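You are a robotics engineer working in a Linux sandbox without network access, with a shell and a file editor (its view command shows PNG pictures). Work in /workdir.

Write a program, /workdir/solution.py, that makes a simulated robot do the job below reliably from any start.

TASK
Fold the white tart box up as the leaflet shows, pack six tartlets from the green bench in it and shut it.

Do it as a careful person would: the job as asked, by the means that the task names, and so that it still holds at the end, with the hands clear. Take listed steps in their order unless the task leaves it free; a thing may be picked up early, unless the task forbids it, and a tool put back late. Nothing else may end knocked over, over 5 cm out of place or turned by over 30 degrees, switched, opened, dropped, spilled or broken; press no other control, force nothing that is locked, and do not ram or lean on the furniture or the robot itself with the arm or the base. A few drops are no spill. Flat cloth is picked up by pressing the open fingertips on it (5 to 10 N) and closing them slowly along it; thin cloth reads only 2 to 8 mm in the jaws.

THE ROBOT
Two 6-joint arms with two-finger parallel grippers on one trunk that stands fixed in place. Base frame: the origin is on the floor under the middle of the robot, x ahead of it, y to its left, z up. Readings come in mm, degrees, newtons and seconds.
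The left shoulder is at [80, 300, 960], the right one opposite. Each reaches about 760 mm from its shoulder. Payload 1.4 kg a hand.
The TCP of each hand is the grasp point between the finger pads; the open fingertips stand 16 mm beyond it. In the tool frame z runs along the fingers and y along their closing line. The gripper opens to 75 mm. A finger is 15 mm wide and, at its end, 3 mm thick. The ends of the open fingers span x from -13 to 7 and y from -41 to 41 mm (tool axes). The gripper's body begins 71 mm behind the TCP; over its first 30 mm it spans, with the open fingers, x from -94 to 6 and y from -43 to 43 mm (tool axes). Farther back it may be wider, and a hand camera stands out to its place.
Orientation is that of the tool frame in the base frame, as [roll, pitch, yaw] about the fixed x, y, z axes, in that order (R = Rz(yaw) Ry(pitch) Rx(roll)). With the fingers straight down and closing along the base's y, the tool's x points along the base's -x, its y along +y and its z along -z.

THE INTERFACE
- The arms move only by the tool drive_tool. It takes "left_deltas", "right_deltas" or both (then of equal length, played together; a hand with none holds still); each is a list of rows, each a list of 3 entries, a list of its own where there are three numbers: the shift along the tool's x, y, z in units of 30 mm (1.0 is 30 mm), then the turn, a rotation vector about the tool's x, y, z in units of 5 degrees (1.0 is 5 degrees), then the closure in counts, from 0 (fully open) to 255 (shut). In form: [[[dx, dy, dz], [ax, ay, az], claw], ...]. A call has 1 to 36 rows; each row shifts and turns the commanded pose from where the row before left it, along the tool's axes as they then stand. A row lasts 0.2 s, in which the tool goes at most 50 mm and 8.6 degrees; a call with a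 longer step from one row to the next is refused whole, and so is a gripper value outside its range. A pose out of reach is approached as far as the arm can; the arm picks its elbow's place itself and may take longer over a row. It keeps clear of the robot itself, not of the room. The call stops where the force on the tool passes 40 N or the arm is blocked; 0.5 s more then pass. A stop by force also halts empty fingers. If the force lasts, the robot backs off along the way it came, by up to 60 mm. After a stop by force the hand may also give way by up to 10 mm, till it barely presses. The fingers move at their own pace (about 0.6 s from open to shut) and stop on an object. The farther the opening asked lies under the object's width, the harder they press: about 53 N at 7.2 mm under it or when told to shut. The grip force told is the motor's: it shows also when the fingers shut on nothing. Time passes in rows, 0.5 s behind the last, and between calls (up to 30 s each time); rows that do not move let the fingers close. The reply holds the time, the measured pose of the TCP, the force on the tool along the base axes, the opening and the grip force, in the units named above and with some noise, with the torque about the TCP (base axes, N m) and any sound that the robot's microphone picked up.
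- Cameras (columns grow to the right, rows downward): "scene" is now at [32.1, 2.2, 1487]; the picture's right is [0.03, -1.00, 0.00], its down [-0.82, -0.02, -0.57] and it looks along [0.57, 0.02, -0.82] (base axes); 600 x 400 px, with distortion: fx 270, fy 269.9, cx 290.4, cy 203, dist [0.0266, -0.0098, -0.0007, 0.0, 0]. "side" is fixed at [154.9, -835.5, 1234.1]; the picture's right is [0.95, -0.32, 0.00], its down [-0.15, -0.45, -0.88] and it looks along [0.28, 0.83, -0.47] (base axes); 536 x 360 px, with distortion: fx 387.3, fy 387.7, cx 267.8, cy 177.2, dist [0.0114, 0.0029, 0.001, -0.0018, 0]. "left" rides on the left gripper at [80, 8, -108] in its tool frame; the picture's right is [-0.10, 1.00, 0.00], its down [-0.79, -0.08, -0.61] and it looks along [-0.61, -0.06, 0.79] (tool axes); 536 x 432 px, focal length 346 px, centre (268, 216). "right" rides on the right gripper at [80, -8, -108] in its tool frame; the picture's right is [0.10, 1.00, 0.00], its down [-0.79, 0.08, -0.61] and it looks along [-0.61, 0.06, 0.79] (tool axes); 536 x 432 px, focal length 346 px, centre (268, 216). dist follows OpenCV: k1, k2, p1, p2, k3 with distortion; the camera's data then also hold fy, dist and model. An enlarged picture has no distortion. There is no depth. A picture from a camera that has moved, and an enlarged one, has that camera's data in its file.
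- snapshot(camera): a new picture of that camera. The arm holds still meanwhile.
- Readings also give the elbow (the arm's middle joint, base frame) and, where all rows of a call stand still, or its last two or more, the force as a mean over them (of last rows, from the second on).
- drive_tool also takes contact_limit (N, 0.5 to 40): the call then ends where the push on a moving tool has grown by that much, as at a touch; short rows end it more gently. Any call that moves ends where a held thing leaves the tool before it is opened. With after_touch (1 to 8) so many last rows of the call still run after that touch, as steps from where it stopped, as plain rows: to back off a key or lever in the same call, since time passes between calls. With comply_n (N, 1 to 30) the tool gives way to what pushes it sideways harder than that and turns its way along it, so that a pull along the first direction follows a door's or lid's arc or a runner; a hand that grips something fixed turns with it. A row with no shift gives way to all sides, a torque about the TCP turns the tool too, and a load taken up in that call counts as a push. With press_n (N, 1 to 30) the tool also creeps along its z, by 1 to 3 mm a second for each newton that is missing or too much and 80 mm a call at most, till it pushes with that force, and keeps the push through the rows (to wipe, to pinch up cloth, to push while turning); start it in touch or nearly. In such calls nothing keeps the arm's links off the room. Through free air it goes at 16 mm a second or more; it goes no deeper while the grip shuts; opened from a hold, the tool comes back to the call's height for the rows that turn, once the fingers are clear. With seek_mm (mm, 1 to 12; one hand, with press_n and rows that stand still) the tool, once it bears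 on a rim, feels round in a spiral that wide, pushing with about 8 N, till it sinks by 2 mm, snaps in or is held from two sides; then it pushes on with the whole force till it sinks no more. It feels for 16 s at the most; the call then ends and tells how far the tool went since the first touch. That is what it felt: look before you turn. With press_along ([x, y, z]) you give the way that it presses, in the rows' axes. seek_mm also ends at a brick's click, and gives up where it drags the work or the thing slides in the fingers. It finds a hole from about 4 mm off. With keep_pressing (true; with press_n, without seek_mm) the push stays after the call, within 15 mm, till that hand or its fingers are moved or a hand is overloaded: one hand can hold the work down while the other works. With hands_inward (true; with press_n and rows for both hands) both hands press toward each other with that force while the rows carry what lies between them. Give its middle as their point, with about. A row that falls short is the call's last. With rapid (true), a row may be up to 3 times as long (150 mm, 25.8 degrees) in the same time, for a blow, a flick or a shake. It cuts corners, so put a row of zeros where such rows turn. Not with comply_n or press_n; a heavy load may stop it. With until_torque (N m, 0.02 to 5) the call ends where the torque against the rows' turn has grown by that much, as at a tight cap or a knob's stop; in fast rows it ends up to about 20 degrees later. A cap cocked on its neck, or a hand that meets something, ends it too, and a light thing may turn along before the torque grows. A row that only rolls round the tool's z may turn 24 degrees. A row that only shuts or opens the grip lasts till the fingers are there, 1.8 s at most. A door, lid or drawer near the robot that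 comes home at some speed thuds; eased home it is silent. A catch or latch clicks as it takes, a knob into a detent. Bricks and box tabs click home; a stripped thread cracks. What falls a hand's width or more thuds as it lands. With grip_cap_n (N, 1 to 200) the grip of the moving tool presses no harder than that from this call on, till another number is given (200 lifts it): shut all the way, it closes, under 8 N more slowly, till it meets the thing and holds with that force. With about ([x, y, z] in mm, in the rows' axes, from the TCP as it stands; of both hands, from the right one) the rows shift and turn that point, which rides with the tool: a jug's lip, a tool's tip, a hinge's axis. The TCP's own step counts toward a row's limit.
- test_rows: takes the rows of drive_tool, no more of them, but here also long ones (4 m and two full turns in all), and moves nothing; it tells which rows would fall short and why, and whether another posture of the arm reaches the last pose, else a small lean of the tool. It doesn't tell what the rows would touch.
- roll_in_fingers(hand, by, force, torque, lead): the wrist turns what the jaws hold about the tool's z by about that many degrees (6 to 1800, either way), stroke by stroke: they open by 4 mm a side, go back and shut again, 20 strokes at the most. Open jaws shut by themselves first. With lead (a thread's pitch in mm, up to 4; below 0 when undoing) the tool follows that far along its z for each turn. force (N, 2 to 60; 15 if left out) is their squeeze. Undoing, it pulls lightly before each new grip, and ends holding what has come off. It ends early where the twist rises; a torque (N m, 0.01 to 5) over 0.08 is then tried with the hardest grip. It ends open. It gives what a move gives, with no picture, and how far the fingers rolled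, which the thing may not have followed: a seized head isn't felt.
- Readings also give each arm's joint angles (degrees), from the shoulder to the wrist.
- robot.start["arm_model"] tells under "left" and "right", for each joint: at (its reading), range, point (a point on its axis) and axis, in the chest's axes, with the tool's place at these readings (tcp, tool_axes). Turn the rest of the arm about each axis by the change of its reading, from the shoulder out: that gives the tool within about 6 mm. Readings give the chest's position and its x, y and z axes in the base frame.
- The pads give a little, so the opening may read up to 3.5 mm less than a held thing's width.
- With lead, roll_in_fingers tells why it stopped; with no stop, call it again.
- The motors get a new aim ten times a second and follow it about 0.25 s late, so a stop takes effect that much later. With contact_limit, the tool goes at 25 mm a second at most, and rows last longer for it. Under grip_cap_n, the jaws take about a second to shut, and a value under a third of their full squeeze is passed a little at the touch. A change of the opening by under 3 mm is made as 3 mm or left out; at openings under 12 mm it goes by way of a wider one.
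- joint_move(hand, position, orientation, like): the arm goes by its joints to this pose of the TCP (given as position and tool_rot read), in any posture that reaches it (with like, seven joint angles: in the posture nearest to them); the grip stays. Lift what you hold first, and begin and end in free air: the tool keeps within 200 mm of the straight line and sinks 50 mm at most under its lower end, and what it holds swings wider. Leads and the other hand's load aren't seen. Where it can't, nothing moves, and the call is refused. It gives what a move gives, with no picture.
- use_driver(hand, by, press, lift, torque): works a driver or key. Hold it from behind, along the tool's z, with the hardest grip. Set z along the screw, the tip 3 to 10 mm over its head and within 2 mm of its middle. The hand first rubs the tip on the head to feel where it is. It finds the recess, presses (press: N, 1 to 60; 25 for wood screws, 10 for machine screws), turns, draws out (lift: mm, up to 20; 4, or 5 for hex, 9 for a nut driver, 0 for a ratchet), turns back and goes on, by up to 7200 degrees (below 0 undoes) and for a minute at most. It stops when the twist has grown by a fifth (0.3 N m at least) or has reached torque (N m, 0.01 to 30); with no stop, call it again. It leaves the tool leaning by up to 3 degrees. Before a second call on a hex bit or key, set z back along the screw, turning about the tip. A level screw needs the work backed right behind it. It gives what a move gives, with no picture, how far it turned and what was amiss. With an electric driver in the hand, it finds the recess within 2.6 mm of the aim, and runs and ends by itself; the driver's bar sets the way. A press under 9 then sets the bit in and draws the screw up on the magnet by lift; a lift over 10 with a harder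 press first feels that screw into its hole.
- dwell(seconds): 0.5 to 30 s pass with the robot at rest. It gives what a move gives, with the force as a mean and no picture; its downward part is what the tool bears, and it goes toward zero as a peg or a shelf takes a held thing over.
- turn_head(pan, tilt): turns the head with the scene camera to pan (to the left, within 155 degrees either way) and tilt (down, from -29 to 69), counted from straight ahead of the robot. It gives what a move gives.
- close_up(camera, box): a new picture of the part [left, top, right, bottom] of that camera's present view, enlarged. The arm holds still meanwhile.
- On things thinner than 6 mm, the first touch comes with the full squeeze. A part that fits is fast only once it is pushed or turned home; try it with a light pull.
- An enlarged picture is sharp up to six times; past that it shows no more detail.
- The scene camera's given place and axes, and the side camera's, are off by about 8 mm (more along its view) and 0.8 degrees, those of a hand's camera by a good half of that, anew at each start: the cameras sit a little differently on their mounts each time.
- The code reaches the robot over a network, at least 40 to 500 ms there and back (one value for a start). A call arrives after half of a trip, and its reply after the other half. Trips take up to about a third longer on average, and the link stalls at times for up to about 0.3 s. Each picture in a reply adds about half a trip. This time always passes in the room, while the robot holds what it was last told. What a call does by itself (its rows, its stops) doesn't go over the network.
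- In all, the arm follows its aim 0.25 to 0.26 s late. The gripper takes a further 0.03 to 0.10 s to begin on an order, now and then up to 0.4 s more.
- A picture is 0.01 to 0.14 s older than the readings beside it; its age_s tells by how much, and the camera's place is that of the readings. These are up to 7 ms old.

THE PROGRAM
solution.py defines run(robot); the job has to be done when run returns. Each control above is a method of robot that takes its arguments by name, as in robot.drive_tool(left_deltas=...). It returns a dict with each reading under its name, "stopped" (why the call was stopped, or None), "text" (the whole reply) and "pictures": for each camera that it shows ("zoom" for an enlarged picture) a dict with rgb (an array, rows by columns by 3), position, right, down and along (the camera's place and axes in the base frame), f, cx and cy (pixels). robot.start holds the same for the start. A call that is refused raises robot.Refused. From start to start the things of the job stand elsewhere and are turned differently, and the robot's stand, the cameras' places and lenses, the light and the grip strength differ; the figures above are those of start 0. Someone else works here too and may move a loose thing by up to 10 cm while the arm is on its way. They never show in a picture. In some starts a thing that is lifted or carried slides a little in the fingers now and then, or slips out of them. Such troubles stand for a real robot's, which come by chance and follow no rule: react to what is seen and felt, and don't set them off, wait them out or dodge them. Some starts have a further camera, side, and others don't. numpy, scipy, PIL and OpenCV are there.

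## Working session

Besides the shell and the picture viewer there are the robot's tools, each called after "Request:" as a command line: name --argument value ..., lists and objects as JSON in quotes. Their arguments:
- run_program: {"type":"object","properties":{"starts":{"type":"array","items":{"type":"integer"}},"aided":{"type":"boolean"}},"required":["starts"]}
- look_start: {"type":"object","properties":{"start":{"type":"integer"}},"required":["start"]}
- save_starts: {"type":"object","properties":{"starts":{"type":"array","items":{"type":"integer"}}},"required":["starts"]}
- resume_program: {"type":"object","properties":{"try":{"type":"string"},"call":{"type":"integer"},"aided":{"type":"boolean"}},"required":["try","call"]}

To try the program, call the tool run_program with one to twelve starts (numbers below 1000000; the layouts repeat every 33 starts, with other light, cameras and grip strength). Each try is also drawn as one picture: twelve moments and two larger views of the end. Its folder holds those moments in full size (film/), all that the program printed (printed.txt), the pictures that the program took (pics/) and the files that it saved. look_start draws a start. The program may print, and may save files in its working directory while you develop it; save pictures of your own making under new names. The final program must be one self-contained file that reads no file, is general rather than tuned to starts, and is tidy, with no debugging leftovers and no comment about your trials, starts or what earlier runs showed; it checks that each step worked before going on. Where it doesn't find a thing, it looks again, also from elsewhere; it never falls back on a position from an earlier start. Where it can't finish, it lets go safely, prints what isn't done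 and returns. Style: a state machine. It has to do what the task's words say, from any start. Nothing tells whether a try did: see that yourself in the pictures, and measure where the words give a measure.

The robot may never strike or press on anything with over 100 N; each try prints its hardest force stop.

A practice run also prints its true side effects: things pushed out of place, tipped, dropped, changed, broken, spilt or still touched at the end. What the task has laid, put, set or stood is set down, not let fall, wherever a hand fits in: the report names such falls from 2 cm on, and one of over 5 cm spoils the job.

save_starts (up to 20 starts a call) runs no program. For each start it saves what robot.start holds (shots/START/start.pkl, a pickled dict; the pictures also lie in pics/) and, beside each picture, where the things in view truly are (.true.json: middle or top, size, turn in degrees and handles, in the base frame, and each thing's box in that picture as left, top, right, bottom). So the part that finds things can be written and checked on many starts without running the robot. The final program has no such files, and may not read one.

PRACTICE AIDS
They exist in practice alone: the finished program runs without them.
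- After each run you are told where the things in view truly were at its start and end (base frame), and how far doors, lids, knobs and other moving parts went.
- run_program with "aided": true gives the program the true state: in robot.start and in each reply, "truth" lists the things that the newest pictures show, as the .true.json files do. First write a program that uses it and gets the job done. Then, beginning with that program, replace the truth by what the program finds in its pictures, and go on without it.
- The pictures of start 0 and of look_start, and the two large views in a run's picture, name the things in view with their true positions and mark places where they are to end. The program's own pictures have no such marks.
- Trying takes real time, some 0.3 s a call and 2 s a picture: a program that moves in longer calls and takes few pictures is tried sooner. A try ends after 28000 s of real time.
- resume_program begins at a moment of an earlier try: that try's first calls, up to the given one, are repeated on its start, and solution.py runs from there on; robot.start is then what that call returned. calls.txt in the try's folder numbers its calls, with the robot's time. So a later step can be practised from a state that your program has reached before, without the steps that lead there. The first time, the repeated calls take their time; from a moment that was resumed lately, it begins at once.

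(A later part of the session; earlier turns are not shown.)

```bash
cd /workdir && cat src/e_sight.py
```

```text
# ------------------------------------------------------------------ finding things

FILLING_HEIGHT = 15.
TARTLET = np.array([(r * cos(a), r * sin(a), z) for r, z in ((19.2, 0), (23.7, 16)) for a in range(0, 360, 6)])
HEAD_VIEWS = [(-5, 58), (6, 54), (-16, 61)]
FLAT = np.r_[60, 60, 60, 8, 8, 8, np.full(len(NAMES) - 1, .01)]
# How far, in mm and degrees, the robot may be from its drawings: the scene camera, and an arm's joints, foot and camera.
SCENE_SPREAD = np.array([6, 6, 9, .6, .6, .6])
ARM_SPREAD = np.array([1, 1, 1, 2.5, 2.5, 2.5, 5, 5, 5, .5, .5, .5, 4, 4, 4, .5, .5, .5])
TRUNK_SAG = np.array([0, 0, 0, 0, -.8, 0])
FINGER_OUTLINE = np.array([(-26.5, 0, -10), (-6, 0, TIP), (5.7, 0, TIP), (5.7, 2.7, TIP), (6.7, 6.5, -10)])


def small_move(step):
    return nudged(np.eye(4), step)


def mounting(hand, step):
    return nudged(shift(*arm_base(hand)), step + TRUNK_SAG) @ shift(*-arm_base(hand))


def in_hand_view(uv):
    """Which pixels of a hand's camera the shut fingers leave free."""
    u, v = uv[..., 0], uv[..., 1]
    return (u > 0) & (u < 536) & (v > 0) & (v < 335) & (np.abs(u - 268) > np.minimum((v - 148) * .74, 130))


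def fingertips_in(view, width):
    """The middle of the open fingertips in the camera's frame, or None. The view's camera is given in the tool's frame."""
    marks = []
    for side in 1, -1:
        outline = (FINGER_OUTLINE + [0, width / 2, 0]) * [1, side, 1]
        for a, b, count in zip(outline, outline[1:], (7, 4, 2, 9)):
            marks += [(a + (i + .5) / count * (b - a), side * unit(b - a)) for i in range(count)]
    points, along = map(np.array, zip(*marks))
    way = (view.project(points + along) - view.project(points))[:, ::-1] * [-1, 1]
    way /= np.linalg.norm(way, axis=1)[:, None]
    across, steps = np.arange(-15, 15, .6), np.arange(-2.5, 2.6, .25)
    moves = np.stack(np.meshgrid(across, across, np.arange(-12, 13, 2.)), -1).reshape(-1, 3) @ view.camera[:3, :3].T
    fall = np.maximum(-(sample(view.slope, view.project(points + moves[:, None])) * way).sum(2), 0)
    move = moves[(fall / (fall + .04)).mean(1).argmax()]
    for _ in range(3):
        uv = view.project(points + move)
        contrast = view.contrast(dict(uv=uv, way=way, darkening=np.ones(len(uv))), steps)
        peak = np.maximum(contrast - .8 * contrast.max(1)[:, None], 0)
        miss = peak @ steps / (peak.sum(1) + 1e-6)
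        trust = np.clip(contrast.max(1) - .3, 0, .3) / (1 + miss ** 2)
        slopes = ((view.project(points + move + np.eye(3)[:, None]) - uv) * way).sum(2).T
        move = move + np.linalg.lstsq(slopes * trust[:, None], miss * trust, rcond=None)[0]
    return apply(invert(view.camera), move + [0, 0, TIP]) if contrast.max(1).mean() > .47 else None


def green_level(greenness, seen):
    """The greenness that parts the bench from all else."""
    return np.percentile(greenness[seen], 93) - .11


def blank_in(view):
    """The flat blank, roughly, from its outline against the bench."""
    greenness, _, light, seen = view.plan(PLAN_X, PLAN_Y, BENCH)
    green = greenness > green_level(greenness, seen)
    white = ~green & (light > np.median(light[green & seen]) - .1)
    image = np.pad(np.where(white, 1, -1) * seen, 60).astype(np.float32)
    found = []
    for yaw in range(0, 360, 3):
        inside = np.zeros((181, 181), np.uint8)
        for outline in OUTLINES.values():
            cv2.fillPoly(inside, [np.round((outline @ turn(UP, yaw).T)[:, 1::-1] / CELL + 90).astype(np.int32)], 1)
        band = cv2.dilate(inside, np.ones((9, 9))) - inside
        template = (inside / inside.sum() - band / band.sum()).astype(np.float32)
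        _, score, _, (j, i) = cv2.minMaxLoc(cv2.matchTemplate(image, template, cv2.TM_CCORR))
        found.append((score, PLAN_X[0] + (i + 30) * CELL, PLAN_Y[0] + (j + 30) * CELL, yaw))
    return Box(lying(*max(found)[1:]))


def tartlet_fit(view, foot, sink=.01):
    """Draws a tartlet onto the outline of its crust. Gives the middle of its foot, whose height may be off by sink."""
    crust, start = view.colour[..., 0] - view.colour[..., 2], foot
    ways, spread = np.array([heading(a)[:2] for a in range(0, 360, 10)]), np.array([20, 20, sink])
    for reach in np.array([8, 5, 3, 2]) * view.f / np.linalg.norm(foot - view.camera[:3, 3]):
        points = foot + TARTLET[(view.project(foot + TARTLET) @ ways.T).argmax(0)]
        uv, steps = view.project(points), np.arange(-reach - 2, reach + 2.1, .5)
        spots = uv[:, None] + ways[:, None] * steps[:, None]
        profile = sample(crust, spots)
        fall = np.maximum(profile[:, :-6] - profile[:, 6:], 0) * (profile[:, 6:] < np.percentile(profile, 25) + .35)
        fall *= sample(view.open, spots)[:, 3:-3] * (fall > .6 * fall.max(1)[:, None])
        miss = fall @ steps[3:-3] / (fall.sum(1) + 1e-6)
        slopes = ((view.project(points + np.eye(3)[:, None]) - uv) * ways).sum(2).T
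        step = np.zeros(3)
        for softness in reach, reach / 2, reach / 3:
            weights = np.clip(fall.max(1) - .1, 0, .3) / (1 + ((miss - slopes @ step) / softness) ** 2)
            step = np.linalg.solve(slopes.T * weights @ slopes + np.diag(spread ** -2.), slopes.T * weights @ miss + (start - foot) / spread ** 2)
        foot = foot + step
    return foot


def fruit_in(redness, seen):
    return (seen & (redness > np.percentile(redness[seen], 20) + .57)).astype(np.float32)


def tartlets_in(view, xs, ys, ground=BENCH):
    """The middles (x, y) of the tartlets over a grid, found by their red fruit."""
    cell = xs[1] - xs[0]
    _, redness, _, seen = view.plan(xs, ys, ground + FILLING_HEIGHT)
    red = fruit_in(redness, seen)
    i, j = np.indices((2 * round(34 / cell) + 1,) * 2) - round(34 / cell)
    inner, outer = np.hypot(i, j) * cell < 19, (np.hypot(i, j) * cell > 28) & (np.hypot(i, j) * cell < 34)
    score = cv2.filter2D(red, -1, inner / inner.sum() - outer / outer.sum(), borderType=cv2.BORDER_CONSTANT)
    spots = []
    while score.max() > .25:
        i, j = np.unravel_index(score.argmax(), score.shape)
        spots.append(tartlet_fit(view, np.array([xs[i], ys[j], ground]))[:2])
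        cv2.circle(score, (int(j), int(i)), round(34 / cell), 0, -1)
    return spots


def tartlet_balls(spots, ground=BENCH):
    ring = [(0, 0, 9, 11)] + [(14.5 * cos(a), 14.5 * sin(a), 9, 11) for a in range(0, 360, 45)]
    return np.array([np.add([*spot, ground, 0], ball) for spot in spots for ball in ring]).reshape(-1, 4)


class Sight(Rig):
    """Keeps track of the box (self.box), the tartlets and the bench."""

    def __init__(self, robot):
        super().__init__(robot)
        self.eyes = {hand: invert(read_pose(robot.start, hand)) @ camera_pose(robot.start['pictures'][hand]) for hand in SIGN}
        self.tips_seen = {hand: fingertips_in(View(robot.start['pictures'][hand], self.eyes[hand]), robot.start[hand + '_grip_width'])
                          for hand in SIGN}
        self.eye_errors = dict.fromkeys(('scene', *SIGN), np.eye(4))
        self.box = self.before = self.head = None
        self.unsure, self.tartlets, self.awkward = (), [], []
        self.head_turns = self.mishaps = 0

    def things(self):
        card = np.vstack([box.points() for box in (self.box, self.before) if box] + [[0, 0, BENCH]])
        return np.vstack([np.c_[card, np.full(len(card), 2.)], tartlet_balls(self.tartlets)])

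    def reach(self, arm, T, width):
        self.travel(arm, T, width, self.things())
        if arm.adrift:
            with suppress(self.robot.Refused):
                self.jump(arm, T)

    def park(self, arm):
        """Takes a hand out of the scene camera's way."""
        T = pose([245, 485 * SIGN[arm.hand], 955], frame(-UP, [-1, -.5 * SIGN[arm.hand], 0]))
        if apart(arm.aim, T)[0] > 30:
            self.reach(arm, T, arm.width)

    def enlarge(self, points, margin):
        """A close-up by the scene camera of these points and what is round them."""
        uv = self.head.project(np.vstack([points + [x, y, 0] for x in (-margin, margin) for y in (-margin, margin)]))
        box = np.r_[np.maximum(uv.min(0), 0), np.minimum(uv.max(0), self.head.size)]
        picture = self.robot.close_up(camera='scene', box=box.tolist())['pictures']['zoom']
        view = View(picture, camera_pose(picture) @ self.eye_errors['scene'])
        for arm in self.left, self.right:
            view.hide(arm.balls(arm.pose, arm.opening))
        return view

    def overview(self):
        return self.enlarge(np.array([[x, y, BENCH] for x in (240, 780) for y in (-650, 400)]), 20)

    def flat_fit(self, view, box, reach, turns):
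        """The flat blank as a camera sees it, how doubtful that is, and how well it agrees."""
        _, box = max((view.shifted(box.moved(box.place @ spin(UP, yaw)), reach) for yaw in turns), key=lambda found: found[0])
        box, doubt = view.fit(box, box, FLAT, (12, 8, 6, 4, 3, 2, 2))
        agreed, shown = view.agreement(box)
        return box, doubt[:6, :6], agreed / (shown + 10)

    def aim_head(self):
        """Turns the head to the next of its views of the bench."""
        pan, tilt = HEAD_VIEWS[self.head_turns % len(HEAD_VIEWS)]
        self.head_turns += 1
        self.take(self.robot.turn_head(pan=pan, tilt=tilt))
        picture = self.robot.snapshot(camera='scene')['pictures']['scene']
        self.head = Lens(picture, camera_pose(picture))

    def find_blank(self):
        rough = blank_in(self.overview())
        view = self.enlarge(rough.points(), 35)
        box, doubt, agreement = self.flat_fit(view, rough, 24, (-3, 0, 3))
        log('blank', rough.place[:2, 3], bearing(rough.place[:, 0]), offset(rough.place, box.place), agreement * 100)
        if agreement < .3:
            raise Setback('the flat box is not to be seen')
        self.box = Box(levelled(box.place))
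        self.sightings = [('scene', view.camera @ invert(self.eye_errors['scene']), view.camera, box.place, doubt)]
        self.adjust()
        self.chart_bench()

    def adjust(self):
        """Finds the blank's place and the errors of the cameras and the arms that best explain all that they have seen."""
        start, spread = self.box.place, np.r_[100, 100, 30, SCENE_SPREAD, ARM_SPREAD, ARM_SPREAD]

        def unpack(x):
            return nudged(start, np.r_[x[:2], 0, 0, 0, x[2]]), small_move(x[3:9]), {'left': x[9:27], 'right': x[27:]}

        def misses(x):
            place, scene, arms = unpack(x)
            rows = []
            for (name, read, assumed, seen, _), scale in zip(self.sightings, scales):
                camera = read @ scene if name == 'scene' else (
                    mounting(name, arms[name][6:12]) @ forward(name, read + arms[name][:6]) @ self.eyes[name] @ small_move(arms[name][12:]))
                miss = scale @ offset(seen, assumed @ invert(camera) @ place)
                rows.append(miss / (1 + miss @ miss / 40) ** .4)
            for hand, tips in self.tips_seen.items():
                if tips is not None:
                    rows.append((apply(invert(self.eyes[hand] @ small_move(arms[hand][12:])), [0, 0, TIP]) - tips) / (.6, .6, 1.3))
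            return np.concatenate(rows + [x / spread])

        play = np.diag([.8, .8, .8, .15, .15, .15]) ** 2
        scales = [np.linalg.inv(np.linalg.cholesky(doubt + play / (25 if name == 'scene' else 1))) for name, *_, doubt in self.sightings]
        result = least_squares(misses, np.zeros(len(spread)), x_scale=spread, ftol=1e-4)
        place, self.eye_errors['scene'], arms = unpack(result.x)
        self.box = Box(place)
        for arm in self.left, self.right:
            errors = arms[arm.hand]
            arm.offsets, arm.mount, self.eye_errors[arm.hand] = errors[:6], mounting(arm.hand, errors[6:12]), small_move(errors[12:])
        self.result = result

    def chart_bench(self):
        """Maps the green bench: its free top, its near edge, and the fence that the leaflet and the wall make behind it."""
        view = self.overview()
        greenness, _, _, seen = view.plan(PLAN_X, PLAN_Y, BENCH)
        green = cv2.medianBlur((seen & (greenness > green_level(greenness, seen))).astype(np.uint8), 3)
        top = green.copy()
        for outline in OUTLINES.values():
            cells = np.round((apply(self.box.place, outline)[:, 1::-1] - [PLAN_Y[0], PLAN_X[0]]) / CELL).astype(np.int32)
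            cv2.polylines(cv2.fillPoly(top, [cells], 1), [cells], True, 1, 3)
        spots = tartlets_in(view, np.arange(180, 800, 2.), np.arange(-400, 500, 2.))
        for x, y in spots:
            cv2.circle(top, [round((y - PLAN_Y[0]) / CELL), round((x - PLAN_X[0]) / CELL)], round(42 / CELL), 1, -1)
        _, parts = cv2.connectedComponents(cv2.morphologyEx(top, cv2.MORPH_CLOSE, np.ones((3, 3))))
        top = parts == parts[tuple(np.round((self.box.place[:2, 3] - [PLAN_X[0], PLAN_Y[0]]) / CELL).astype(int))]
        columns = top.sum(0) * CELL > 150
        self.edge = np.median(PLAN_X[top.argmax(0)][columns]) + 8
        self.bench = top & (PLAN_X > self.edge)[:, None]
        backs = np.where(columns & (PLAN_Y > -600), PLAN_X[len(PLAN_X) - 1 - top[::-1].argmax(0)], PLAN_X[-1])
        self.left.fence = self.right.fence = minimum_filter1d(median_filter(backs, 15), 9)
        self.find_tartlets()

    def on_bench(self, spot, margin):
        i, j = np.round((spot - [PLAN_X[0], PLAN_Y[0]]) / CELL).astype(int)
        cells = round(margin / CELL)
        return min(i, j) >= cells and self.bench[i - cells:i + cells + 1, j - cells:j + cells + 1].all()

    def find_tartlets(self):
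        xs, ys = np.arange(self.edge - 20, 800, 1.5), np.arange(-350, PLAN_Y[self.bench.any(0)].max(), 1.5)
        view = self.enlarge(np.array([[x, y, BENCH] for x in xs[[0, -1]] for y in ys[[0, -1]]]), 10)
        self.tartlets = [spot for spot in tartlets_in(view, xs, ys, BENCH + 1) if self.on_bench(spot, 0)]

    def hand_view(self, arm):
        """A picture by a hand's camera, and the joints' readings that go with it."""
        picture = self.robot.snapshot(camera=arm.hand)['pictures'][arm.hand]
        q = inverse(arm.hand, camera_pose(picture) @ invert(self.eyes[arm.hand]))
        return View(picture, arm.place(q) @ self.eyes[arm.hand] @ self.eye_errors[arm.hand]), q

    def viewpoints(self, arm, count):
        """Poses, as unlike each other as may be, from which a hand's camera sees much of the flat blank."""
        dice, eye, other = np.random.default_rng(self.head_turns), self.eyes[arm.hand], self.other(arm)
        lens, rim = Lens(self.robot.start['pictures'][arm.hand], eye), apply(self.box.place, RIM_POINT[RIM_JOINED < 0][::4])
        found = []
        for _ in range(6000):
            R = from_rotvec([*dice.normal(0, 30, 2), 0]) @ frame(-UP, heading(dice.uniform(0, 360)))
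            target = apply(self.box.place, [dice.uniform(-60, 60), dice.uniform(-120, 220), 0])
            T = pose(target - R @ (eye[:3, 3] + dice.uniform(240, 420) * unit([-.45, 0, .89])), R)
            if T[2, 3] > BENCH + 70 and (R @ eye[:3, 2])[2] < -.6 and in_hand_view(lens.project(apply(invert(T), rim))).mean() > .5:
                if arm.room(T, 0, other) > 8 and arm.solve(T)[1] > -25 and arm.solve(T)[2] < 145:
                    found.append(arm.solve(T))
        chosen = found[:1]
        while len(chosen) < min(count, len(found)):
            chosen.append(found[cdist(found, chosen, w=[2, 2, 1, 1, 1, .4], metric='euclidean').min(1).argmax()])
        return [arm.place(q) for q in sorted(chosen, key=lambda q: q[5])]

    def calibrate(self):
        """Lets each hand look at the blank from many sides, to learn where the hand truly is."""
        for arm in self.right, self.left:
            good = 0
            for T in self.viewpoints(arm, 11):
                try:
                    self.reach(arm, T, 0)
                except Setback:
                    continue
                self.take(self.robot.dwell(seconds=.6))
                view, q = self.hand_view(arm)
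                view.open *= in_hand_view(np.stack(np.meshgrid(*map(np.arange, view.size)), -1))
                box, doubt, agreement = self.flat_fit(view, self.box, 20 if good > 2 else 56, (-2, 0, 2) if good > 2 else range(-6, 7, 2))
                if agreement > .3:
                    good += 1
                    self.sightings.append((arm.hand, q, view.camera, box.place, doubt))
                    if good < 5:
                        self.adjust()
            self.park(arm)
            if good < 6:
                raise Setback(f'the {arm.hand} camera did not see the box often enough')
        self.adjust()
        box, _, agreement = self.flat_fit(self.enlarge(self.box.points(), 35), self.box, 24, (0,))
        if agreement < .3 or apart(self.box.place, box.place)[0] > 4:
            raise Setback('the box was moved while the hands looked at it')
        self.chart_bench()

    def expect(self, box, *unsure):
        """Notes what the box should be like after the coming move, and which of its angles are then to be measured."""
        self.before, self.box, self.unsure = self.before or self.box, box, tuple(dict.fromkeys(self.unsure + unsure))

    def match(self, view, guess, reach, turns, spans, lifted=False):
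        """Fits the box to a view, starting this far round a guess; spans tells between which angles its creases are sought."""
        spread = np.r_[15, 15, (10, 5, 5) if lifted else (.7, .15, .15), 4, [12 if name in spans else 2 for name in NAMES[1:]]]
        _, box = max((view.shifted(guess.moved(guess.place @ spin(UP, yaw)), reach) for yaw in turns), key=lambda found: found[0])
        for ranges in (8, 6, 4), (5, 4, 3, 2, 2):
            for name, (least, most) in spans.items():
                angles = np.arange(max(least, -12), most, 2.5)
                trials = [box.bent({name: angle}) for angle in angles]
                if name == 'lid' and 'back wall' in spans:
                    slope = sum(max(trials, key=lambda trial: view.agreement(trial)[0]).angles[part] for part in LID[:2])
                    trials += [box.bent({'lid': angle, 'back wall': slope - angle}) for angle in angles if abs(slope - angle - 48) < 50]
                box = max(trials, key=lambda trial: view.agreement(trial)[0] - abs(trial.angles[name] - guess.angles[name]) / 60)
            settled = guess.bent({name: box.angles[name] for name in spans})
            box, _ = view.fit(box, settled.moved(guess.place if lifted else levelled(box.place)), spread, ranges)
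        return (*view.agreement(box), box if lifted else box.moved(levelled(box.place)))

    def look(self, lifted=False):
        """Finds the box and its angles anew: first as it should be, then otherwise folded, then farther off."""
        def search(guesses, reach, turns, spans):
            view = self.enlarge(np.vstack([box.points() for box in guesses]), max(reach, 28) + 10)
            agreed, shown, box = max((self.match(view, guess, reach, turns, spans, lifted) for guess in guesses), key=lambda found: found[0])
            self.report(view, box, agreed, shown, lifted)
            return agreed / (shown + 10), box

        def between(names, below, above):
            return {name: (min(box.angles[name] for box in states) - below, max(box.angles[name] for box in states) + above) for name in names}

        states = [box for box in (self.box, self.before) if box]
        usual, wide = between(self.unsure, 15, 22), between(LID if self.clicks > 1 else FRONT, 45, 45)
        found = [search(states, 28, (-4, 0, 4), usual)]
        if found[0][0] < .28:
            agreement, box = search(states, 4, (0,), {**usual, **wide})
            found.append((agreement - .02, box))
        for reach, turns in (132, range(-40, 41, 4)), (280, range(-70, 71, 5)):
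            if max(agreement for agreement, _ in found) < .24:
                place = search(states, reach, turns, usual)[1].place
                found.append(search([state.moved(place) for state in states], 28, (-4, 0, 4), {**usual, **wide}))
        agreement, box = max(found, key=lambda item: item[0])
        if agreement < .19:
            raise Setback('the box cannot be made out')
        self.box, self.before, self.unsure = box, None, ()

    def confirm(self):
        """Makes sure, with a hand about to touch it, that the box still is where it was seen."""
        view = self.enlarge(self.box.points(), 38)
        near, far = (self.match(view, self.box, reach, (0,), {}) for reach in (4, 28))
        agreed, shown, box = far if far[0] > 1.15 * near[0] else near
        self.report(view, box, agreed, shown, 'confirm')
        distance, angle = apart(self.box.place, box.place)
        if shown > 40 and (agreed < .15 * shown or distance > 7 or angle > 4):
            raise Setback('the box is not where it was')
```

```bash
cd /workdir && cat src/g_fold.py
```

```text
# ------------------------------------------------------------------ folding

SIDES = ('near side', 'far side')
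WINGS = ('far wing', 'near wing')
LOCKED = {'front wall': 90, 'wall top': 83, 'inner wall': 97, 'near side': 89.5, 'far side': 89.5, 'near front ear': 90, 'far front ear': 90}
# Places for the box: farther from the robot than the bench asks for, y, and turn.
WORK_PLACES = [(0, -215, 180), (0, -215, 191), (0, -200, 172), (0, -235, 198), (0, -250, 174), (0, -175, 170), (-15, -250, 198), (15, -215, 191)]
PACKING_PLACES = [(0, -140, 176), (0, -140, 190), (0, -150, 165), (25, -140, 176), (-25, -140, 176), (0, -110, 182), (0, -175, 176)]
INNER_WALL = ('inner wall', (-25, 0, 25), 46, 5)
# The way of the leading fingertip that rolls the front wall over: inward of the crease, height, tilt, opening.
RAISE = [(-135, 40, 52, 0), (-124, 9, 52, 0), (-71, 9, 52, 0), (-65, 24, 52, 0), (-54, 42, 53, 10), (-39, 56, 54, 22), (-23, 64, 55, 30),
         (-6, 68, 55, 34), (12, 67, 52, 38)]
RAISE_AGAIN = [(-60, 85, 50, 56), (-45, 75, 50, 56), (-30, 68, 50, 56), (10, 69, 50, 56), (17, 69, 50, 56), (26, 70, 48, 54)]
ROLL = [(24, 62, 44, 46), (33, 50, 28, 47), (35, 40, 12, 46), (32, 30, 0, 42)]
SQUEEZE = [(28, 31, 0, 32), (22, 31, 0, 25), (16, 30, 0, 18), (10, 30, 0, 10)]


class Folding(Hands):
    """The leaflet's steps. Card springs back, so each crease is taken well past where it is to stand, and held there."""

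    def work_places(self):
        x = min(max(self.edge + 68, 365), np.interp(-215, PLAN_Y, self.left.fence) - 165)
        return [lying(x + more, y, yaw) for more, y, yaw in WORK_PLACES]

    def packing_places(self):
        return [lying(max(self.edge + 90, 400) + more, y, yaw) for more, y, yaw in PACKING_PLACES]

    def plan_prise(self, name, spots, span, inset):
        """Where the jaws stand astride a panel, how far they can tip, the panel's extent and their opening."""
        arm, crease, angle = self.right, self.box.crease(name), self.box.angles[name]
        extent = span * cos(angle) + CARD / 2 * sin(angle)
        width = min(extent + inset + 10, OPEN)
        level = -np.degrees(CARD / width) - .9
        other, things = self.other(arm), self.standing(*hanging_on(name))

        def most_tilt(choice):
            T = crease @ astride(level, -inset, width, *choice)
            room = arm.leeway([T, T @ shift(z=-55), shift(x=-14) @ T], width, other, things)
            if room <= 3:
                return None
            tilt = next((k for k in range(5, 60, 5) if arm.room(crease @ astride(k, -inset, extent, *choice), extent, other, things) <= 3), 60)
            return tilt - 5, min(room, 10)

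        def score(choice):
            found = most_tilt(choice)
            return found and sum(found) - .2 * abs(choice[1]) - .02 * abs(choice[0])

        choice = best([(a, lean, flip) for a in spots for lean in (0, -15, 15) for flip in (1, -1)], score, 'lifting the ' + name)
        return choice, level, most_tilt(choice)[0], extent, width

    def prise(self, name, spots, span, inset):
        """Lifts a panel that lies on the bench: the jaws take it from its crease to its edge, and the hand tips inward."""
        arm, crease, angle = self.right, self.box.crease(name), self.box.angles[name]
        choice, level, tilt, extent, width = self.plan_prise(name, spots, span, inset)
        forces = (21, 14) if angle < 15 else (13, 10)
        log('prise', name, angle, choice, tilt)
        T, height = crease @ astride(level, -inset, width, *choice), span * sin(angle)
        self.approach(arm, T @ shift(z=-height - 40), T @ shift(z=-height - 12), width)
        self.expect(self.box.bent({name: max(angle + 12, 20)}), name)
        T = shift(z=-3) @ T
        self.move(arm, T @ shift(z=-8), rest=0)
        self.move(arm, [T, (T, None, -forces[0] * UP)], step=5)
        self.move(arm, T, width=0, rest=5, grip_cap_n=15)
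        if angle < 10 and arm.opening > extent + inset:
            self.show(arm, 'stalled')
            self.move(arm, T, width=extent + inset - 4, push=-forces[0] / 3 * UP, rest=3, grip_cap_n=15, yielding=True)
            self.move(arm, [(T, None, -forces[0] * UP), (T, 0)], rest=3, grip_cap_n=15, yielding=True)
        held = arm.opening
        self.show(arm, 'held')
        if held > extent - 11:
            inner = -inset + (width - held) / 2
            self.move(arm, [(shift(z=-3) @ crease @ astride(k, inner, held, *choice), 0, -np.interp(k, [20, 45], forces) * UP)
                            for k in np.r_[np.arange(level + 4, tilt, 4), tilt]], rest=0, twist=9, grip_cap_n=15, yielding=True)
        self.show(arm, 'tilted')
        self.move(arm, [(shift(z=6) @ arm.aim, None, (0, 0, 0)), (shift(z=10) @ arm.aim, min(arm.opening + 16, OPEN))],
                  width=min(arm.opening + 4, OPEN), grip_cap_n=200, yielding=True)
        self.move(arm, T @ shift(z=-55), twist=8, rest=0)

    def plan_pinch(self, name, place):
        """How to close the jaws on a side that stands a little open, and how far it can be folded with the box at place."""
        arm, crease, angle, span = self.right, self.box.crease(name), self.box.angles[name], WIDTHS[name]
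        moved, other, plans = self.box.moved(place).crease(name), self.other(arm), []
        for ahead in 0, 12, 24, 34, 44, 52, 58:
            start = angle + ahead
            if angle < 15 or start > max(95, angle):
                continue
            lowest = max(5 * cos(ahead) / sin(angle), (4 + (span * sin(ahead) + 11) * cos(start)) / sin(start))
            for choice in [(a, lean, flip) for a in (0, -40, 40) for lean in (0, -15, 15, -30, 30) for flip in (1, -1)]:
                overlap = min(span * cos(ahead) - lowest - .12 * abs(choice[1]), 26)
                if overlap < 13:
                    continue
                closing = [jaws_at_edge(crease, span, start, skew, overlap, choice) for skew in np.linspace(ahead, 0, 8)]
                entry = closing[0][0]
                room = arm.leeway([entry, entry @ shift(z=-45), closing[-1]], closing[0][1] + 19, other)
                if room <= 3:
                    continue
                top = next((a for a in range(80, 155, 5) if arm.room(moved @ along_panel(a, span - overlap, *choice), 3, other) <= 3), 155) - 5
                if top >= 120:
                    value = top + min(room, 10) + .5 * min(overlap, 20) - .2 * ahead - .15 * abs(choice[1]) - .03 * abs(choice[0])
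                    plans.append((value, (start, top, closing, (span - overlap, *choice))))
        return max(plans, key=lambda plan: plan[0])[1] if plans else None

    def raise_side(self, name):
        """Prises a side up till the jaws can pinch it; pinched, it takes the box to its work place and is folded."""
        arm, place = self.right, self.work_places()[0]
        plan = self.plan_pinch(name, place)
        if plan is None:
            return self.prise(name, (0, -40, 40), WIDTHS[name], 6)
        start, top, closing, grip = plan
        log('fold', name, start, top, np.round(grip))
        here, there, upright = self.box.crease(name), self.box.moved(place).crease(name), max(start, 80)

        def arc(crease, first, last, count):
            return [crease @ along_panel(a, *grip) for a in np.linspace(first, last, count)]

        poses, widths = zip(*closing)
        self.approach(arm, poses[0] @ shift(z=-45), poses[0] @ shift(z=-30), widths[0] + 19)
        self.expect(self.box.bent({name: sprung(upright)}), name)
        self.move(arm, poses[0], step=6)
        self.move(arm, [(poses[0], widths[0] + 8)] + list(zip(poses[:1] + poses, widths + (0,))), rest=3, yielding=True)
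        self.check_pinch(arm, name)
        self.expect(self.box.moved(place).bent({name: sprung(top) + 3}), *hanging_on(name))
        self.move(arm, arc(here, start, upright, 6) + arc(there, upright, upright, 1), step=14, twist=5)
        self.move(arm, arc(there, upright, top, 10), twist=8)
        self.take(self.robot.dwell(seconds=12))
        self.show(arm, 'top')
        self.move(arm, arc(there, top, 83, 9), twist=8)
        self.let_go(arm, 30, -50 * arm.aim[:3, 2])

    def ear_pose(self, name, angle, side_angle, flip, lean):
        crease = self.box.bent({PANELS[name][0]: side_angle}).crease(name)
        upward = np.sign(crease[2, 1])
        return crease @ along_panel(angle, 41, upward * 29, (90 + lean) * upward, flip)

    def ear_entry(self, name, ahead, side, *grip):
        """The pose in which the open jaws come down on an ear as it stands."""
        angle, halfway = self.box.angles[name], (self.box.angles[PANELS[name][0]] + side) / 2
        return pose(self.ear_pose(name, angle + ahead / 3, halfway, *grip)[:3, 3], self.ear_pose(name, angle + ahead, side, *grip)[:3, :3])

    def plan_ear(self, name, target, sides):
        """How to pinch an ear from above and turn it to target, and the poses that this takes."""
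        arm, angle = self.right, self.box.angles[name]

        def poses(choice):
            ahead, *grip = choice
            return [self.ear_pose(name, a, *grip) for a in np.linspace(angle + ahead, target, 9)] + [
                self.ear_pose(name, 85, *grip) @ shift(z=-40), self.ear_entry(name, *choice) @ shift(z=-42)]

        def score(choice):
            room = arm.leeway(poses(choice), 20)
            return min(room, 10) - .1 * choice[0] - .2 * abs(choice[1] - 86) - .15 * abs(choice[3]) if room > 2.5 else None

        choice = best([(ahead, side, flip, lean) for ahead in (0, 12, 24) for side in sides for flip in (1, -1) for lean in (0, -12, 12)],
                      score, 'folding the ' + name)
        return choice, poses(choice)

    def fold_ear(self, name, choice, target, seconds):
        """Turns an ear about its upright crease, while the other hand holds the box."""
        arm, angle, side = self.right, self.box.angles[name], PANELS[name][0]
        ahead, *grip = choice
        log(name, angle, choice)
        T, entry = self.ear_pose(name, angle + ahead, *grip), self.ear_entry(name, *choice)
        width = 26 + abs(self.box.angles[side] - grip[0]) * .6 + ahead * .7
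        self.approach(arm, entry @ shift(z=-42), entry @ shift(z=-30), width, confirm=False)
        self.move(arm, entry, step=6)
        self.move(arm, (T, 0), step=3, rest=3, yielding=True)
        self.check_pinch(arm, name)
        rest = sprung(target) + seconds / 4
        self.expect(self.box.bent({name: rest}), name, side)
        self.move(arm, [self.ear_pose(name, a, *grip) for a in np.linspace(angle + ahead, target, 21)], twist=8)
        self.take(self.robot.dwell(seconds=seconds))
        self.show(arm, 'top')
        self.move(arm, [self.ear_pose(name, a, *grip) for a in np.linspace(target, rest, 10)], twist=8)
        self.let_go(arm, 26, -45 * arm.aim[:3, 2])

    def fold_front_ear(self, name):
        def plan():
            spots = [(x, -152, CARD) for x in ((35, 0, -30) if name == 'far front ear' else (-60, -30, 0))]
            choice, poses = self.plan_ear(name, 150, (78, 86))
            return choice, self.plan_press(self.left, apply(self.box.place, spots), self.right.sweep(poses, 20))

        if self.ready(plan, self.work_places(), SIDES):
            choice, T = plan()
            self.press(self.left, T, 10)
            self.look()
            self.fold_ear(name, choice, 150, 5)
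            self.release(self.left)

    def fold_back_ear(self, name):
        def plan():
            walls = [wall for wall in (*SIDES, 'front wall') if wall != PANELS[name][0]]
            choice, poses = self.plan_ear(name, 155, (90,))
            return choice, self.plan_grip([self.left], walls, [(self.box.place, self.right.sweep(poses, 10))])

        if self.ready(plan, self.work_places(), SIDES):
            choice, grip = plan()
            self.grip(*grip)
            self.look()
            self.fold_ear(name, choice, 155, 15)
            self.let_go(self.left, 24, 50 * UP)

    def start_inner_wall(self):
        if self.ready(lambda: (self.plan_prise(*INNER_WALL), self.plan_roll()), self.work_places(), SIDES):
            self.prise(*INNER_WALL)

    def plan_upright(self, name, rival):
        """How the jaws stand astride a side with one fingertip on the floor: their pose when open, then their pose and opening
        when they have set the side upright, and how far back they are clear of it."""
        arm, crease, span = self.right, self.box.crease(name), WIDTHS[name]
        things = self.standing(*hanging_on(name))
        inset, tilt = min(50, OPEN - 10 - span * cos(self.box.angles[name])), 8
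        width = CARD / 2 + inset * cos(tilt) + span * cos(95 - tilt)

        def place(choice, opening):
            return shift(z=-2) @ crease @ astride(tilt, -inset, opening, *choice)

        def score(choice):
            room = min(arm.room(place(choice, OPEN), OPEN, rival, things), arm.room(place(choice, OPEN) @ shift(z=-75), OPEN))
            return min(room, 12) - .05 * abs(choice[1]) - .1 * abs(choice[0]) if room > 3 else None

        choice = best([(a, lean, flip) for a in (0, -20, -40) for lean in (0, -15, 15, -28, 28, -40, 40) for flip in (1, -1)],
                      score, 'holding the ' + name)
        return place(choice, OPEN), (place(choice, width), width), span / cos(choice[1])

    def rolling(self, points, lean):
        return [(self.box.crease('front wall') @ leading_tip(*point, 47, lean, 1), point[3]) for point in points]

    def raising(self):
        return RAISE if self.box.angles['front wall'] < 30 else RAISE_AGAIN

    def plan_roll(self):
        """The left hand's lean for the roll, and the right hand's hold on the far side."""
        def score(lean):
            room = self.left.leeway(self.rolling(self.raising() + ROLL + SQUEEZE, lean), None, None, tartlet_balls(self.tartlets))
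            return min(room, 10) - .2 * abs(lean - 21) if room > 3.5 else None

        lean = best([15, 18, 21, 24, 27, 30], score, 'the front wall')
        self.plan_lock(self.left.sweep(self.rolling(SQUEEZE[-1:], lean), None), 4)
        return lean, self.plan_upright('far side', self.left.sweep(self.rolling(self.raising() + ROLL, lean), None))

    def roll_front(self):
        """The left hand shovels the front wall up, rolls the inner wall over the ears and squeezes the two together."""
        if not self.ready(self.plan_roll, self.work_places(), SIDES):
            return
        left, right, path = self.left, self.right, self.rolling
        lean, (T, upright, clear) = self.plan_roll()
        log('roll', lean)
        self.approach(right, T @ shift(z=-clear - 25), T @ shift(z=-clear - 10), OPEN)
        self.move(right, [T @ shift(z=-12), T, (T, None, -14 * UP)], step=8, rest=0)
        self.show(right, 'hold')
        self.look()
        axes, way = self.box.crease('front wall')[:3, :3], self.raising()
        raising = [(*item, axes @ unit([-point[1], 0, -point[0]]) * 1.5) for item, point in zip(path(way, lean), way)]
        self.approach(left, raising[0][0], raising[0][0], raising[0][1], confirm=False)
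        self.expect(self.box.bent({'front wall': 48, 'wall top': 25, 'inner wall': 62}), *hanging_on('front wall'))
        self.move(left, path(way[1:3], lean), step=9)
        self.move(left, raising[3:-1], step=9, twist=4, yielding=True)
        self.show(left, 'up')
        self.move(right, upright, step=2)
        self.move(left, raising[-1:], step=9, twist=4, yielding=True)
        for item, point in zip(path(ROLL, lean), ROLL):
            for _ in range(4):
                self.track(left, [item], 16, step=9, twist=4, yielding=True)
                if left.pose[2, 3] - left.aim[2, 3] < 6 or point[2] > 20:
                    break
            self.show(left, 'roll')
        self.move(left, left.aim, push=-4 * UP, yielding=True)
        self.move(right, right.aim, width=upright[1] + 7, yielding=True)
        for item in path(SQUEEZE, lean):
            self.move(left, [item], step=9, rest=2, yielding=True)
        self.move(left, left.aim, width=0, push=(0, 0, 0), rest=4, yielding=True)
        self.check_pinch(left, 'rolled wall', 6, 11.5)
        self.let_go(right, OPEN, -70 * right.aim[:3, 2])
        self.mark('squeezed')
        self.lock_front()

    def plan_lock(self, rival, least):
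        """Where the right fingertips press on the wall's top. Under load the command lies well beside the hand and needs room, too."""
        arm, crease = self.right, self.box.crease('front wall')

        def place(choice):
            along, roll, lean = choice
            return fingertips(apply(crease, [-3.5, along, 56]), crease[:3, :3] @ heading(roll), crease[:3, :3] @ [0, sin(lean), -cos(lean)])

        def score(choice):
            room, q = arm.leeway([place(choice), shift(z=40) @ place(choice)], 0, rival), arm.solve(place(choice))
            loaded = gap_between(arm.cover(q + arm.give(q) @ (-30 * UP), 0), rival) / 3 + 2
            return min(room, loaded, 8) - .02 * abs(choice[0]) - 3 * abs(sin(choice[1])) - .2 * choice[2] if room > least else None

        return place(best([(a, roll, lean) for a in (-55, -70, -85) for roll in range(0, 360, 30) for lean in (0, 8, 16)], score, 'the wall top'))

    def lock_front(self):
        """The right hand presses on the rolled wall's top while the left one works the inner wall till both tabs click home."""
        left, right = self.left, self.right
        T = self.plan_lock(np.vstack([left.cover(q, 12) for q in (left.goal, left.joints)]), 0)
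        slack, inward = self.box, -self.box.crease('front wall')[:3, 0]
        self.expect(self.box.bent(LOCKED))
        self.move(right, right.aim, width=0, rest=2)
        self.press(right, T, 20, confirm=False)
        if right.pose[2, 3] < T[2, 3] - 13:
            raise Setback('the fingertips missed the top of the front wall')
        for attempt in range(8):
            if self.clicks > 1:
                break
            if attempt == 1:
                self.move(left, shift(z=BENCH + 13 - apply(left.pose, [0, 0, TIP])[2]) @ left.aim, step=6, yielding=True)
            if attempt in (2, 4, 6):
                T = shift(*inward * {2: 2, 4: -5, 6: 3}[attempt]) @ T
                self.move(right, [(right.aim, None, (0, 0, 0)), shift(z=8) @ T], step=5)
                self.settle(right)
                self.move(right, [shift(z=-3) @ T, (shift(z=-3) @ T, None, -14 * UP)], step=5, rest=0)
            self.move(left, left.aim, width=0, rest=5, grip_cap_n=200 if attempt % 2 else 5, yielding=True)
            self.move(right, right.aim, push=-28 * UP, rest=2)
            self.show(right, 'pressed')
            self.move(left, left.aim, width=12.5, rest=4, grip_cap_n=200, yielding=True)
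            self.show(left, 'eased')
        self.before = slack
        self.release(right)
        self.let_go(left, 26 if self.clicks > 1 else 60, 55 * UP)

    def locked(self):
        return self.clicks > 1 and self.box.angles['front wall'] > 76

    def plan_back(self):
        """The right hand's poses that roll the tray, held by a side, from flat to upright over its back crease."""
        arm, box = self.right, self.box
        hinge = box.crease('back wall')

        def poses(choice, count):
            slide, wall, *grip = choice
            T = box.crease(wall) @ along_panel(90, 23, 0, *grip)
            return [hinge @ shift(-slide * min(a / 25, 1), 0, min(a / 4, 2)) @ spin([0, 1, 0], a) @ invert(hinge) @ T for a in np.linspace(0, 90, count)]

        def score(choice):
            room = arm.leeway(poses(choice, 7), 9, self.other(arm))
            return min(room, 12) - .1 * abs(choice[2]) - .02 * choice[0] if room > 3 else None

        return poses(best([(slide, wall, lean, flip) for slide in (60, 120) for wall in SIDES for lean in (-30, -15, 15, 30) for flip in (1, -1)],
                          score, 'raising the back wall'), 19)

    def raise_back(self):
        """Rolls the tray over its back crease while the lid lies on the bench, and sets it down again."""
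        if not self.ready(self.plan_back, self.work_places(), SIDES):
            return
        arm, poses = self.right, self.plan_back()
        self.grip(arm, poses[0])
        self.expect(self.box.bent({'back wall': 39}), 'back wall')
        arm.way_down = arm.aim
        self.move(arm, poses, step=14, twist=5)
        self.take(self.robot.dwell(seconds=20))
        self.show(arm, 'top')
        self.move(arm, poses[::-1], step=14, twist=5)
        self.let_go(arm, 24, 50 * UP)

    def plan_lid_fold(self, box, name, target, rival=None):
        """How the right hand pinches a wing from its upper end, or the flap from its edge: its pose by the panel's angle."""
        arm, start = self.right, box.angles[name]

        def place(choice, angle, part):
            _, tilt, along, lean, flip = choice
            crease = box.bent({'back wall': box.angles['back wall'] + tilt * part}).crease(name)
            return crease @ along_panel(angle, 22 if name == 'flap' else 29, along, lean, flip)

        def poses(choice):
            path = [place(choice, np.interp(t, [0, 1], [start + choice[0], target]), t) for t in np.linspace(0, 1, 7)]
            return path + [path[0] @ shift(z=-50), place(choice, sprung(target), 0) @ shift(z=-45)]

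        def score(choice):
            room = arm.leeway(poses(choice), 20, rival)
            return min(room, 10) - .15 * choice[0] - .06 * abs(choice[1]) - .02 * abs(choice[2]) if room > 3 else None

        if name == 'flap':
            grips = [(tilt, along, lean, flip) for tilt in (0, -15, -30) for along in (0, -40, 40) for lean in (0, -25, 25) for flip in (1, -1)]
        else:
            up = 1 if name == 'near wing' else -1
            grips = [(tilt, up * 38, up * lean, up) for tilt in (0, 15, 30) for lean in (72, 62, 82)]
        choice = best([(ahead, *grip) for ahead in (0, 15, 30) for grip in grips], score, 'folding the ' + name)
        return choice[0], lambda angle, part: place(choice, angle, part), poses(choice)

    def fold_on_lid(self, name, target, seconds):
        """Folds a wing or the flap, while the left hand holds the tray."""
        arm, start = self.right, self.box.angles[name]
        ahead, place, _ = self.plan_lid_fold(self.box, name, target, self.other(arm))
        entry = pose(place(start + ahead / 3, 0)[:3, 3], place(start + ahead, 0)[:3, :3])
        self.approach(arm, entry @ shift(z=-50), entry @ shift(z=-32), 30 + .7 * ahead, confirm=False)
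        self.move(arm, entry, step=6)
        self.move(arm, (place(start + ahead, 0), 0), step=3, rest=3, yielding=True)
        self.check_pinch(arm, name)
        rest = sprung(target) + seconds / 5
        self.expect(self.box.bent({name: rest}), name)
        self.move(arm, [place(np.interp(t, [0, 1], [start + ahead, target]), t) for t in np.linspace(0, 1, 20)], twist=8)
        self.take(self.robot.dwell(seconds=seconds))
        self.show(arm, 'top')
        self.move(arm, [place(np.interp(t, [0, 1], [rest, target]), t) for t in np.linspace(1, 0, 10)], twist=8)
        self.let_go(arm, 30, -45 * arm.aim[:3, 2])
        self.park(arm)

    def plan_wings(self, names):
        """Where the tray is held tipped for the wings, and the left hand's grip on it."""
        for more, y, yaw in (0, -160, 125), (-20, -160, 125), (0, -160, 115), (20, -160, 125), (-20, -190, 120):
            tipped = lying(max(self.edge + 110, 432) + more, y, yaw) @ shift(y=-80) @ spin([1, 0, 0], 15) @ shift(y=80)
            with suppress(Setback):
                swept = np.vstack([self.right.sweep(self.plan_lid_fold(self.box.moved(tipped), name, 157)[2], 20) for name in names])
                return tipped, self.plan_grip([self.left], ['front wall'], [(tipped, swept), (self.packing_places()[0], None)])
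        raise Setback('no pose of the hands will do for the wings')

    def fold_wings(self, names):
        """The left hand turns the tray and tips it forward, which brings the wings within the right hand's reach."""
        if not self.ready(partial(self.plan_wings, names), self.work_places() + self.packing_places(), SIDES):
            return
        tipped, grip = self.plan_wings(names)
        self.grip(*grip)
        self.carry(self.left, tipped)
        for name in names:
            self.look(lifted=True)
            self.fold_on_lid(name, 157, 30)
        self.look(lifted=True)
        self.carry(self.left, self.packing_places()[0])
        self.let_go(self.left, 24, 50 * UP)

    def fold_flap(self):
        def plan():
            swept = self.right.sweep(self.plan_lid_fold(self.box, 'flap', 124)[2], 20)
            return self.plan_grip([self.left], ['front wall'], [(self.box.place, swept)])

        if self.ready(plan, self.packing_places(), (*SIDES, 'front wall')):
            self.grip(*plan())
            self.look()
            self.fold_on_lid('flap', 124, 1)
            self.let_go(self.left, 24, 50 * UP)
```

```bash
cd /workdir && ls runs | tail -20 && ls runs/109_start101 | head; tail -75 solution.py
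```

```text
106_start9
107_start101
107_start102
107_start104
107_start105
107_start107
107_start108
107_start109
107_start110
107_start111
107_start112
108_start105
108_start108
109_start102
109_start104
109_start105
109_start107
109_start108
109_start109
109_start111
        d={k:dump(v) for k,v in s.__dict__.items() if k not in('robot','marks','reading','looks','result','t0','verbose','watch','setbacks','sightings')}; d['_truth']=(s.robot.known,s.robot.B,s.robot.tarts)
        s.marks[s.robot.n]=(s.robot.n,zlib.compress(pickle.dumps(d))); pickle.dump(s.marks,open('marks.pkl','wb')); log(f'@{s.robot.n}',name,f't={s.robot.t:.0f}/{time.time()-s.t0:.0f}')
    def trouble(s,e):
        log('SETBACK',str(e)[:110],where(e.__traceback__),s.truth());s.setbacks=getattr(s,'setbacks',0)+1
        if s.setbacks>s.patience: raise SystemExit('patience')
    patience=5
    def truth(s):
        R=s.robot
        if R.B is None: return ''
        return f"box{R.B[:2,3].round()} y{bearing(R.B[:,0])%360:.0f} t{R.tilt:.0f} "+' '.join(f"{short(k)}={v:.0f}" for k,v in R.known.items() if (k in s.unsure or k in s.watch))
    def show(s,arm,tag=''):
        B=invert(s.box.place if s.robot.B is None else s.G@s.robot.B); M=arm.pose; w=arm.opening
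        if tag in('picked','set','left'):
            t=np.array(s.robot.tarts);p=apply(s.G,t[:,:3]);i=np.linalg.norm(p-M[:3,3],axis=1).argmin();H=frame(UP,-M[:3,0])
            return log('   >',tag,'tart-tcp',H.T@(p[i]-M[:3,3]),'in box',apply(B,p[i]).round(),'tilt',t[i,3],'err',H.T@(M[:3,3]-arm.aim[:3,3]),'w',w,'g',s.reading[arm.hand+'_gripper_force'])
        log('   >',tag,arm.hand[0],'tips',apply(B@M,[0,w/2,16]).round(),apply(B@M,[0,-w/2,16]).round() if w>4 else '','err',(B[:3,:3]@(M[:3,3]-arm.aim[:3,3])).round(),'F',(B[:3,:3]@s.reading[arm.hand+'_ft_force']).round(),'w',w,'g',round(s.reading[arm.hand+'_gripper_force']),s.truth())
    def note(s,arm,error,band):
        open('settle.txt','a').write(' '.join(map(str,[SIGN[arm.hand],*np.r_[arm.goal,error,band,arm.way,arm.trim.ravel()].round(2)]))+'\n')
    def adjust(s):
        super().adjust()
        if s.robot.B is not None: s.G=s.box.place@invert(s.robot.B)
    def report(s,view,box,agreed,shown,lifted):
        R=s.robot;T=None if R.B is None else Box(s.G@R.B,dict(R.known))
        pic={**R.pic,'rgb':cv2.imencode('.png',R.pic['rgb'])[1]}
        s.looks.append(dict(n=R.n,pic=pic,camera=view.camera,open=np.packbits(view.open>0),guess=dump(s.box),before=dump(s.before),unsure=s.unsure,lifted=lifted,truth=dump(T),found=dump(box)))
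        pickle.dump(s.looks,open('looks.pkl','wb'))
        names=[k for k in NAMES if k in s.unsure or (T and abs(T.angles[k]-box.angles[k])>(4,8)[k in('wall top','inner wall')])]
        log(f' {"conf" if lifted=="confirm" else "look"}{R.n} {agreed/(shown+10):.2f}',box.place[:2,3].round(),round(bearing(box.place[:,0])%360),'e',offset(T.place,box.place)[[0,1,5]].round() if T else '',
            ' '.join(f"{short(k)}={box.angles[k]:.0f}"+(f"({T.angles[k]:.0f})" if T else '') for k in names))

def run(robot):
    s=X(robot)
    try: s.main()
    except (Exception,SystemExit) as e: log('FAILED',repr(e)[:200],where(e.__traceback__))
class X(Lab,Job):
    def raw(s,arm,widths,dz=0,**kw):
        rows=[row(np.eye(4),shift(z=dz),w) for w in widths]; t=s.reading['time']
        s.take(s.robot._r.drive_tool(**{arm.hand+'_deltas':rows},**kw)); st=s.reading['stopped']; arm.width=widths[-1]
        arm.command=arm.command@shift(z=dz*len(rows)); g=s.reading[arm.hand+'_gripper_force']
        if st:
            for each in s.left,s.right: each.command,each.adrift=read_pose(s.reading,each.hand),True
        return (widths[-1],int(re.search(r'[0-9]+',st)[0]) if st else 0,s.reading['time']-t,arm.opening,g)
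    def true(s,spot):
        p=apply(s.G,np.array(s.robot.tarts)[:,:3]); return p[np.linalg.norm(p[:,:2]-spot[:2],axis=1).argmin()]
    def main(s):
        for _ in range(3):
            try: s.survey(); break
            except Setback: pass
        s.observe()
        dice=np.random.default_rng(1); out=[]
        for n,spot in enumerate(list(s.tartlets)):
            things=s.around(s.others(spot)); plans=[]
            for arm in s.left,s.right:
                for tilt in (0,8,16,24):
                    room,way=s.plan_hold(arm,spot,tilt,68,things)
                    if room>4: plans.append((min(room,8)-tilt/30,len(plans),arm,tilt,way))
            if not plans: continue
            _,_,arm,tilt,way=max(plans)
            try:
                s.reach(arm,shift(z=42)@round_tartlet(spot,BENCH,tilt,way),68); s.settle(arm)
                foot=s.sight_tartlet(arm,spot); T=round_tartlet(foot[:2],foot[2],tilt,way); s.lower(arm,T); p0=s.true(foot)
                for i in range(15):
                    p=s.true(p0); P=round_tartlet(foot[:2]+(p-p0)[:2],foot[2],tilt,way+dice.uniform(-14,14))
                    if joint_room(arm.solve(P))<2: P=T
                    s.move(arm,[(arm.aim,62)]*2+[P,P],rest=0,yielding=True); probes=[]
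                    for A in 46.6,45.9,45.2,44.5,43.8:
                        probes.append(s.raw(arm,[A+3.6]*(2 if probes else 3)+[A],-.03))
                        if probes[-1][-1]>.65: break
                    arm.width=arm.opening-.3; z=arm.pose[2,3]
                    s.move(arm,[shift(z=z)@P for z in (4,8)],yielding=True)
                    out.append((n,i,probes,(arm.opening,s.reading[arm.hand+'_gripper_force'],arm.pose[2,3]-z,s.true(p0)[2]-p0[2]))); pickle.dump(out,open('pinch.pkl','wb'))
                    s.move(arm,[shift(z=z)@P for z in (4,0)],rest=0,yielding=True)
                s.let_go(arm,60,62*UP); s.park(arm)
            except Setback as e:
                log('setback',e); s.recover(); s.park(arm)ls: cannot access 'runs/109_start101': No such file or directory
```

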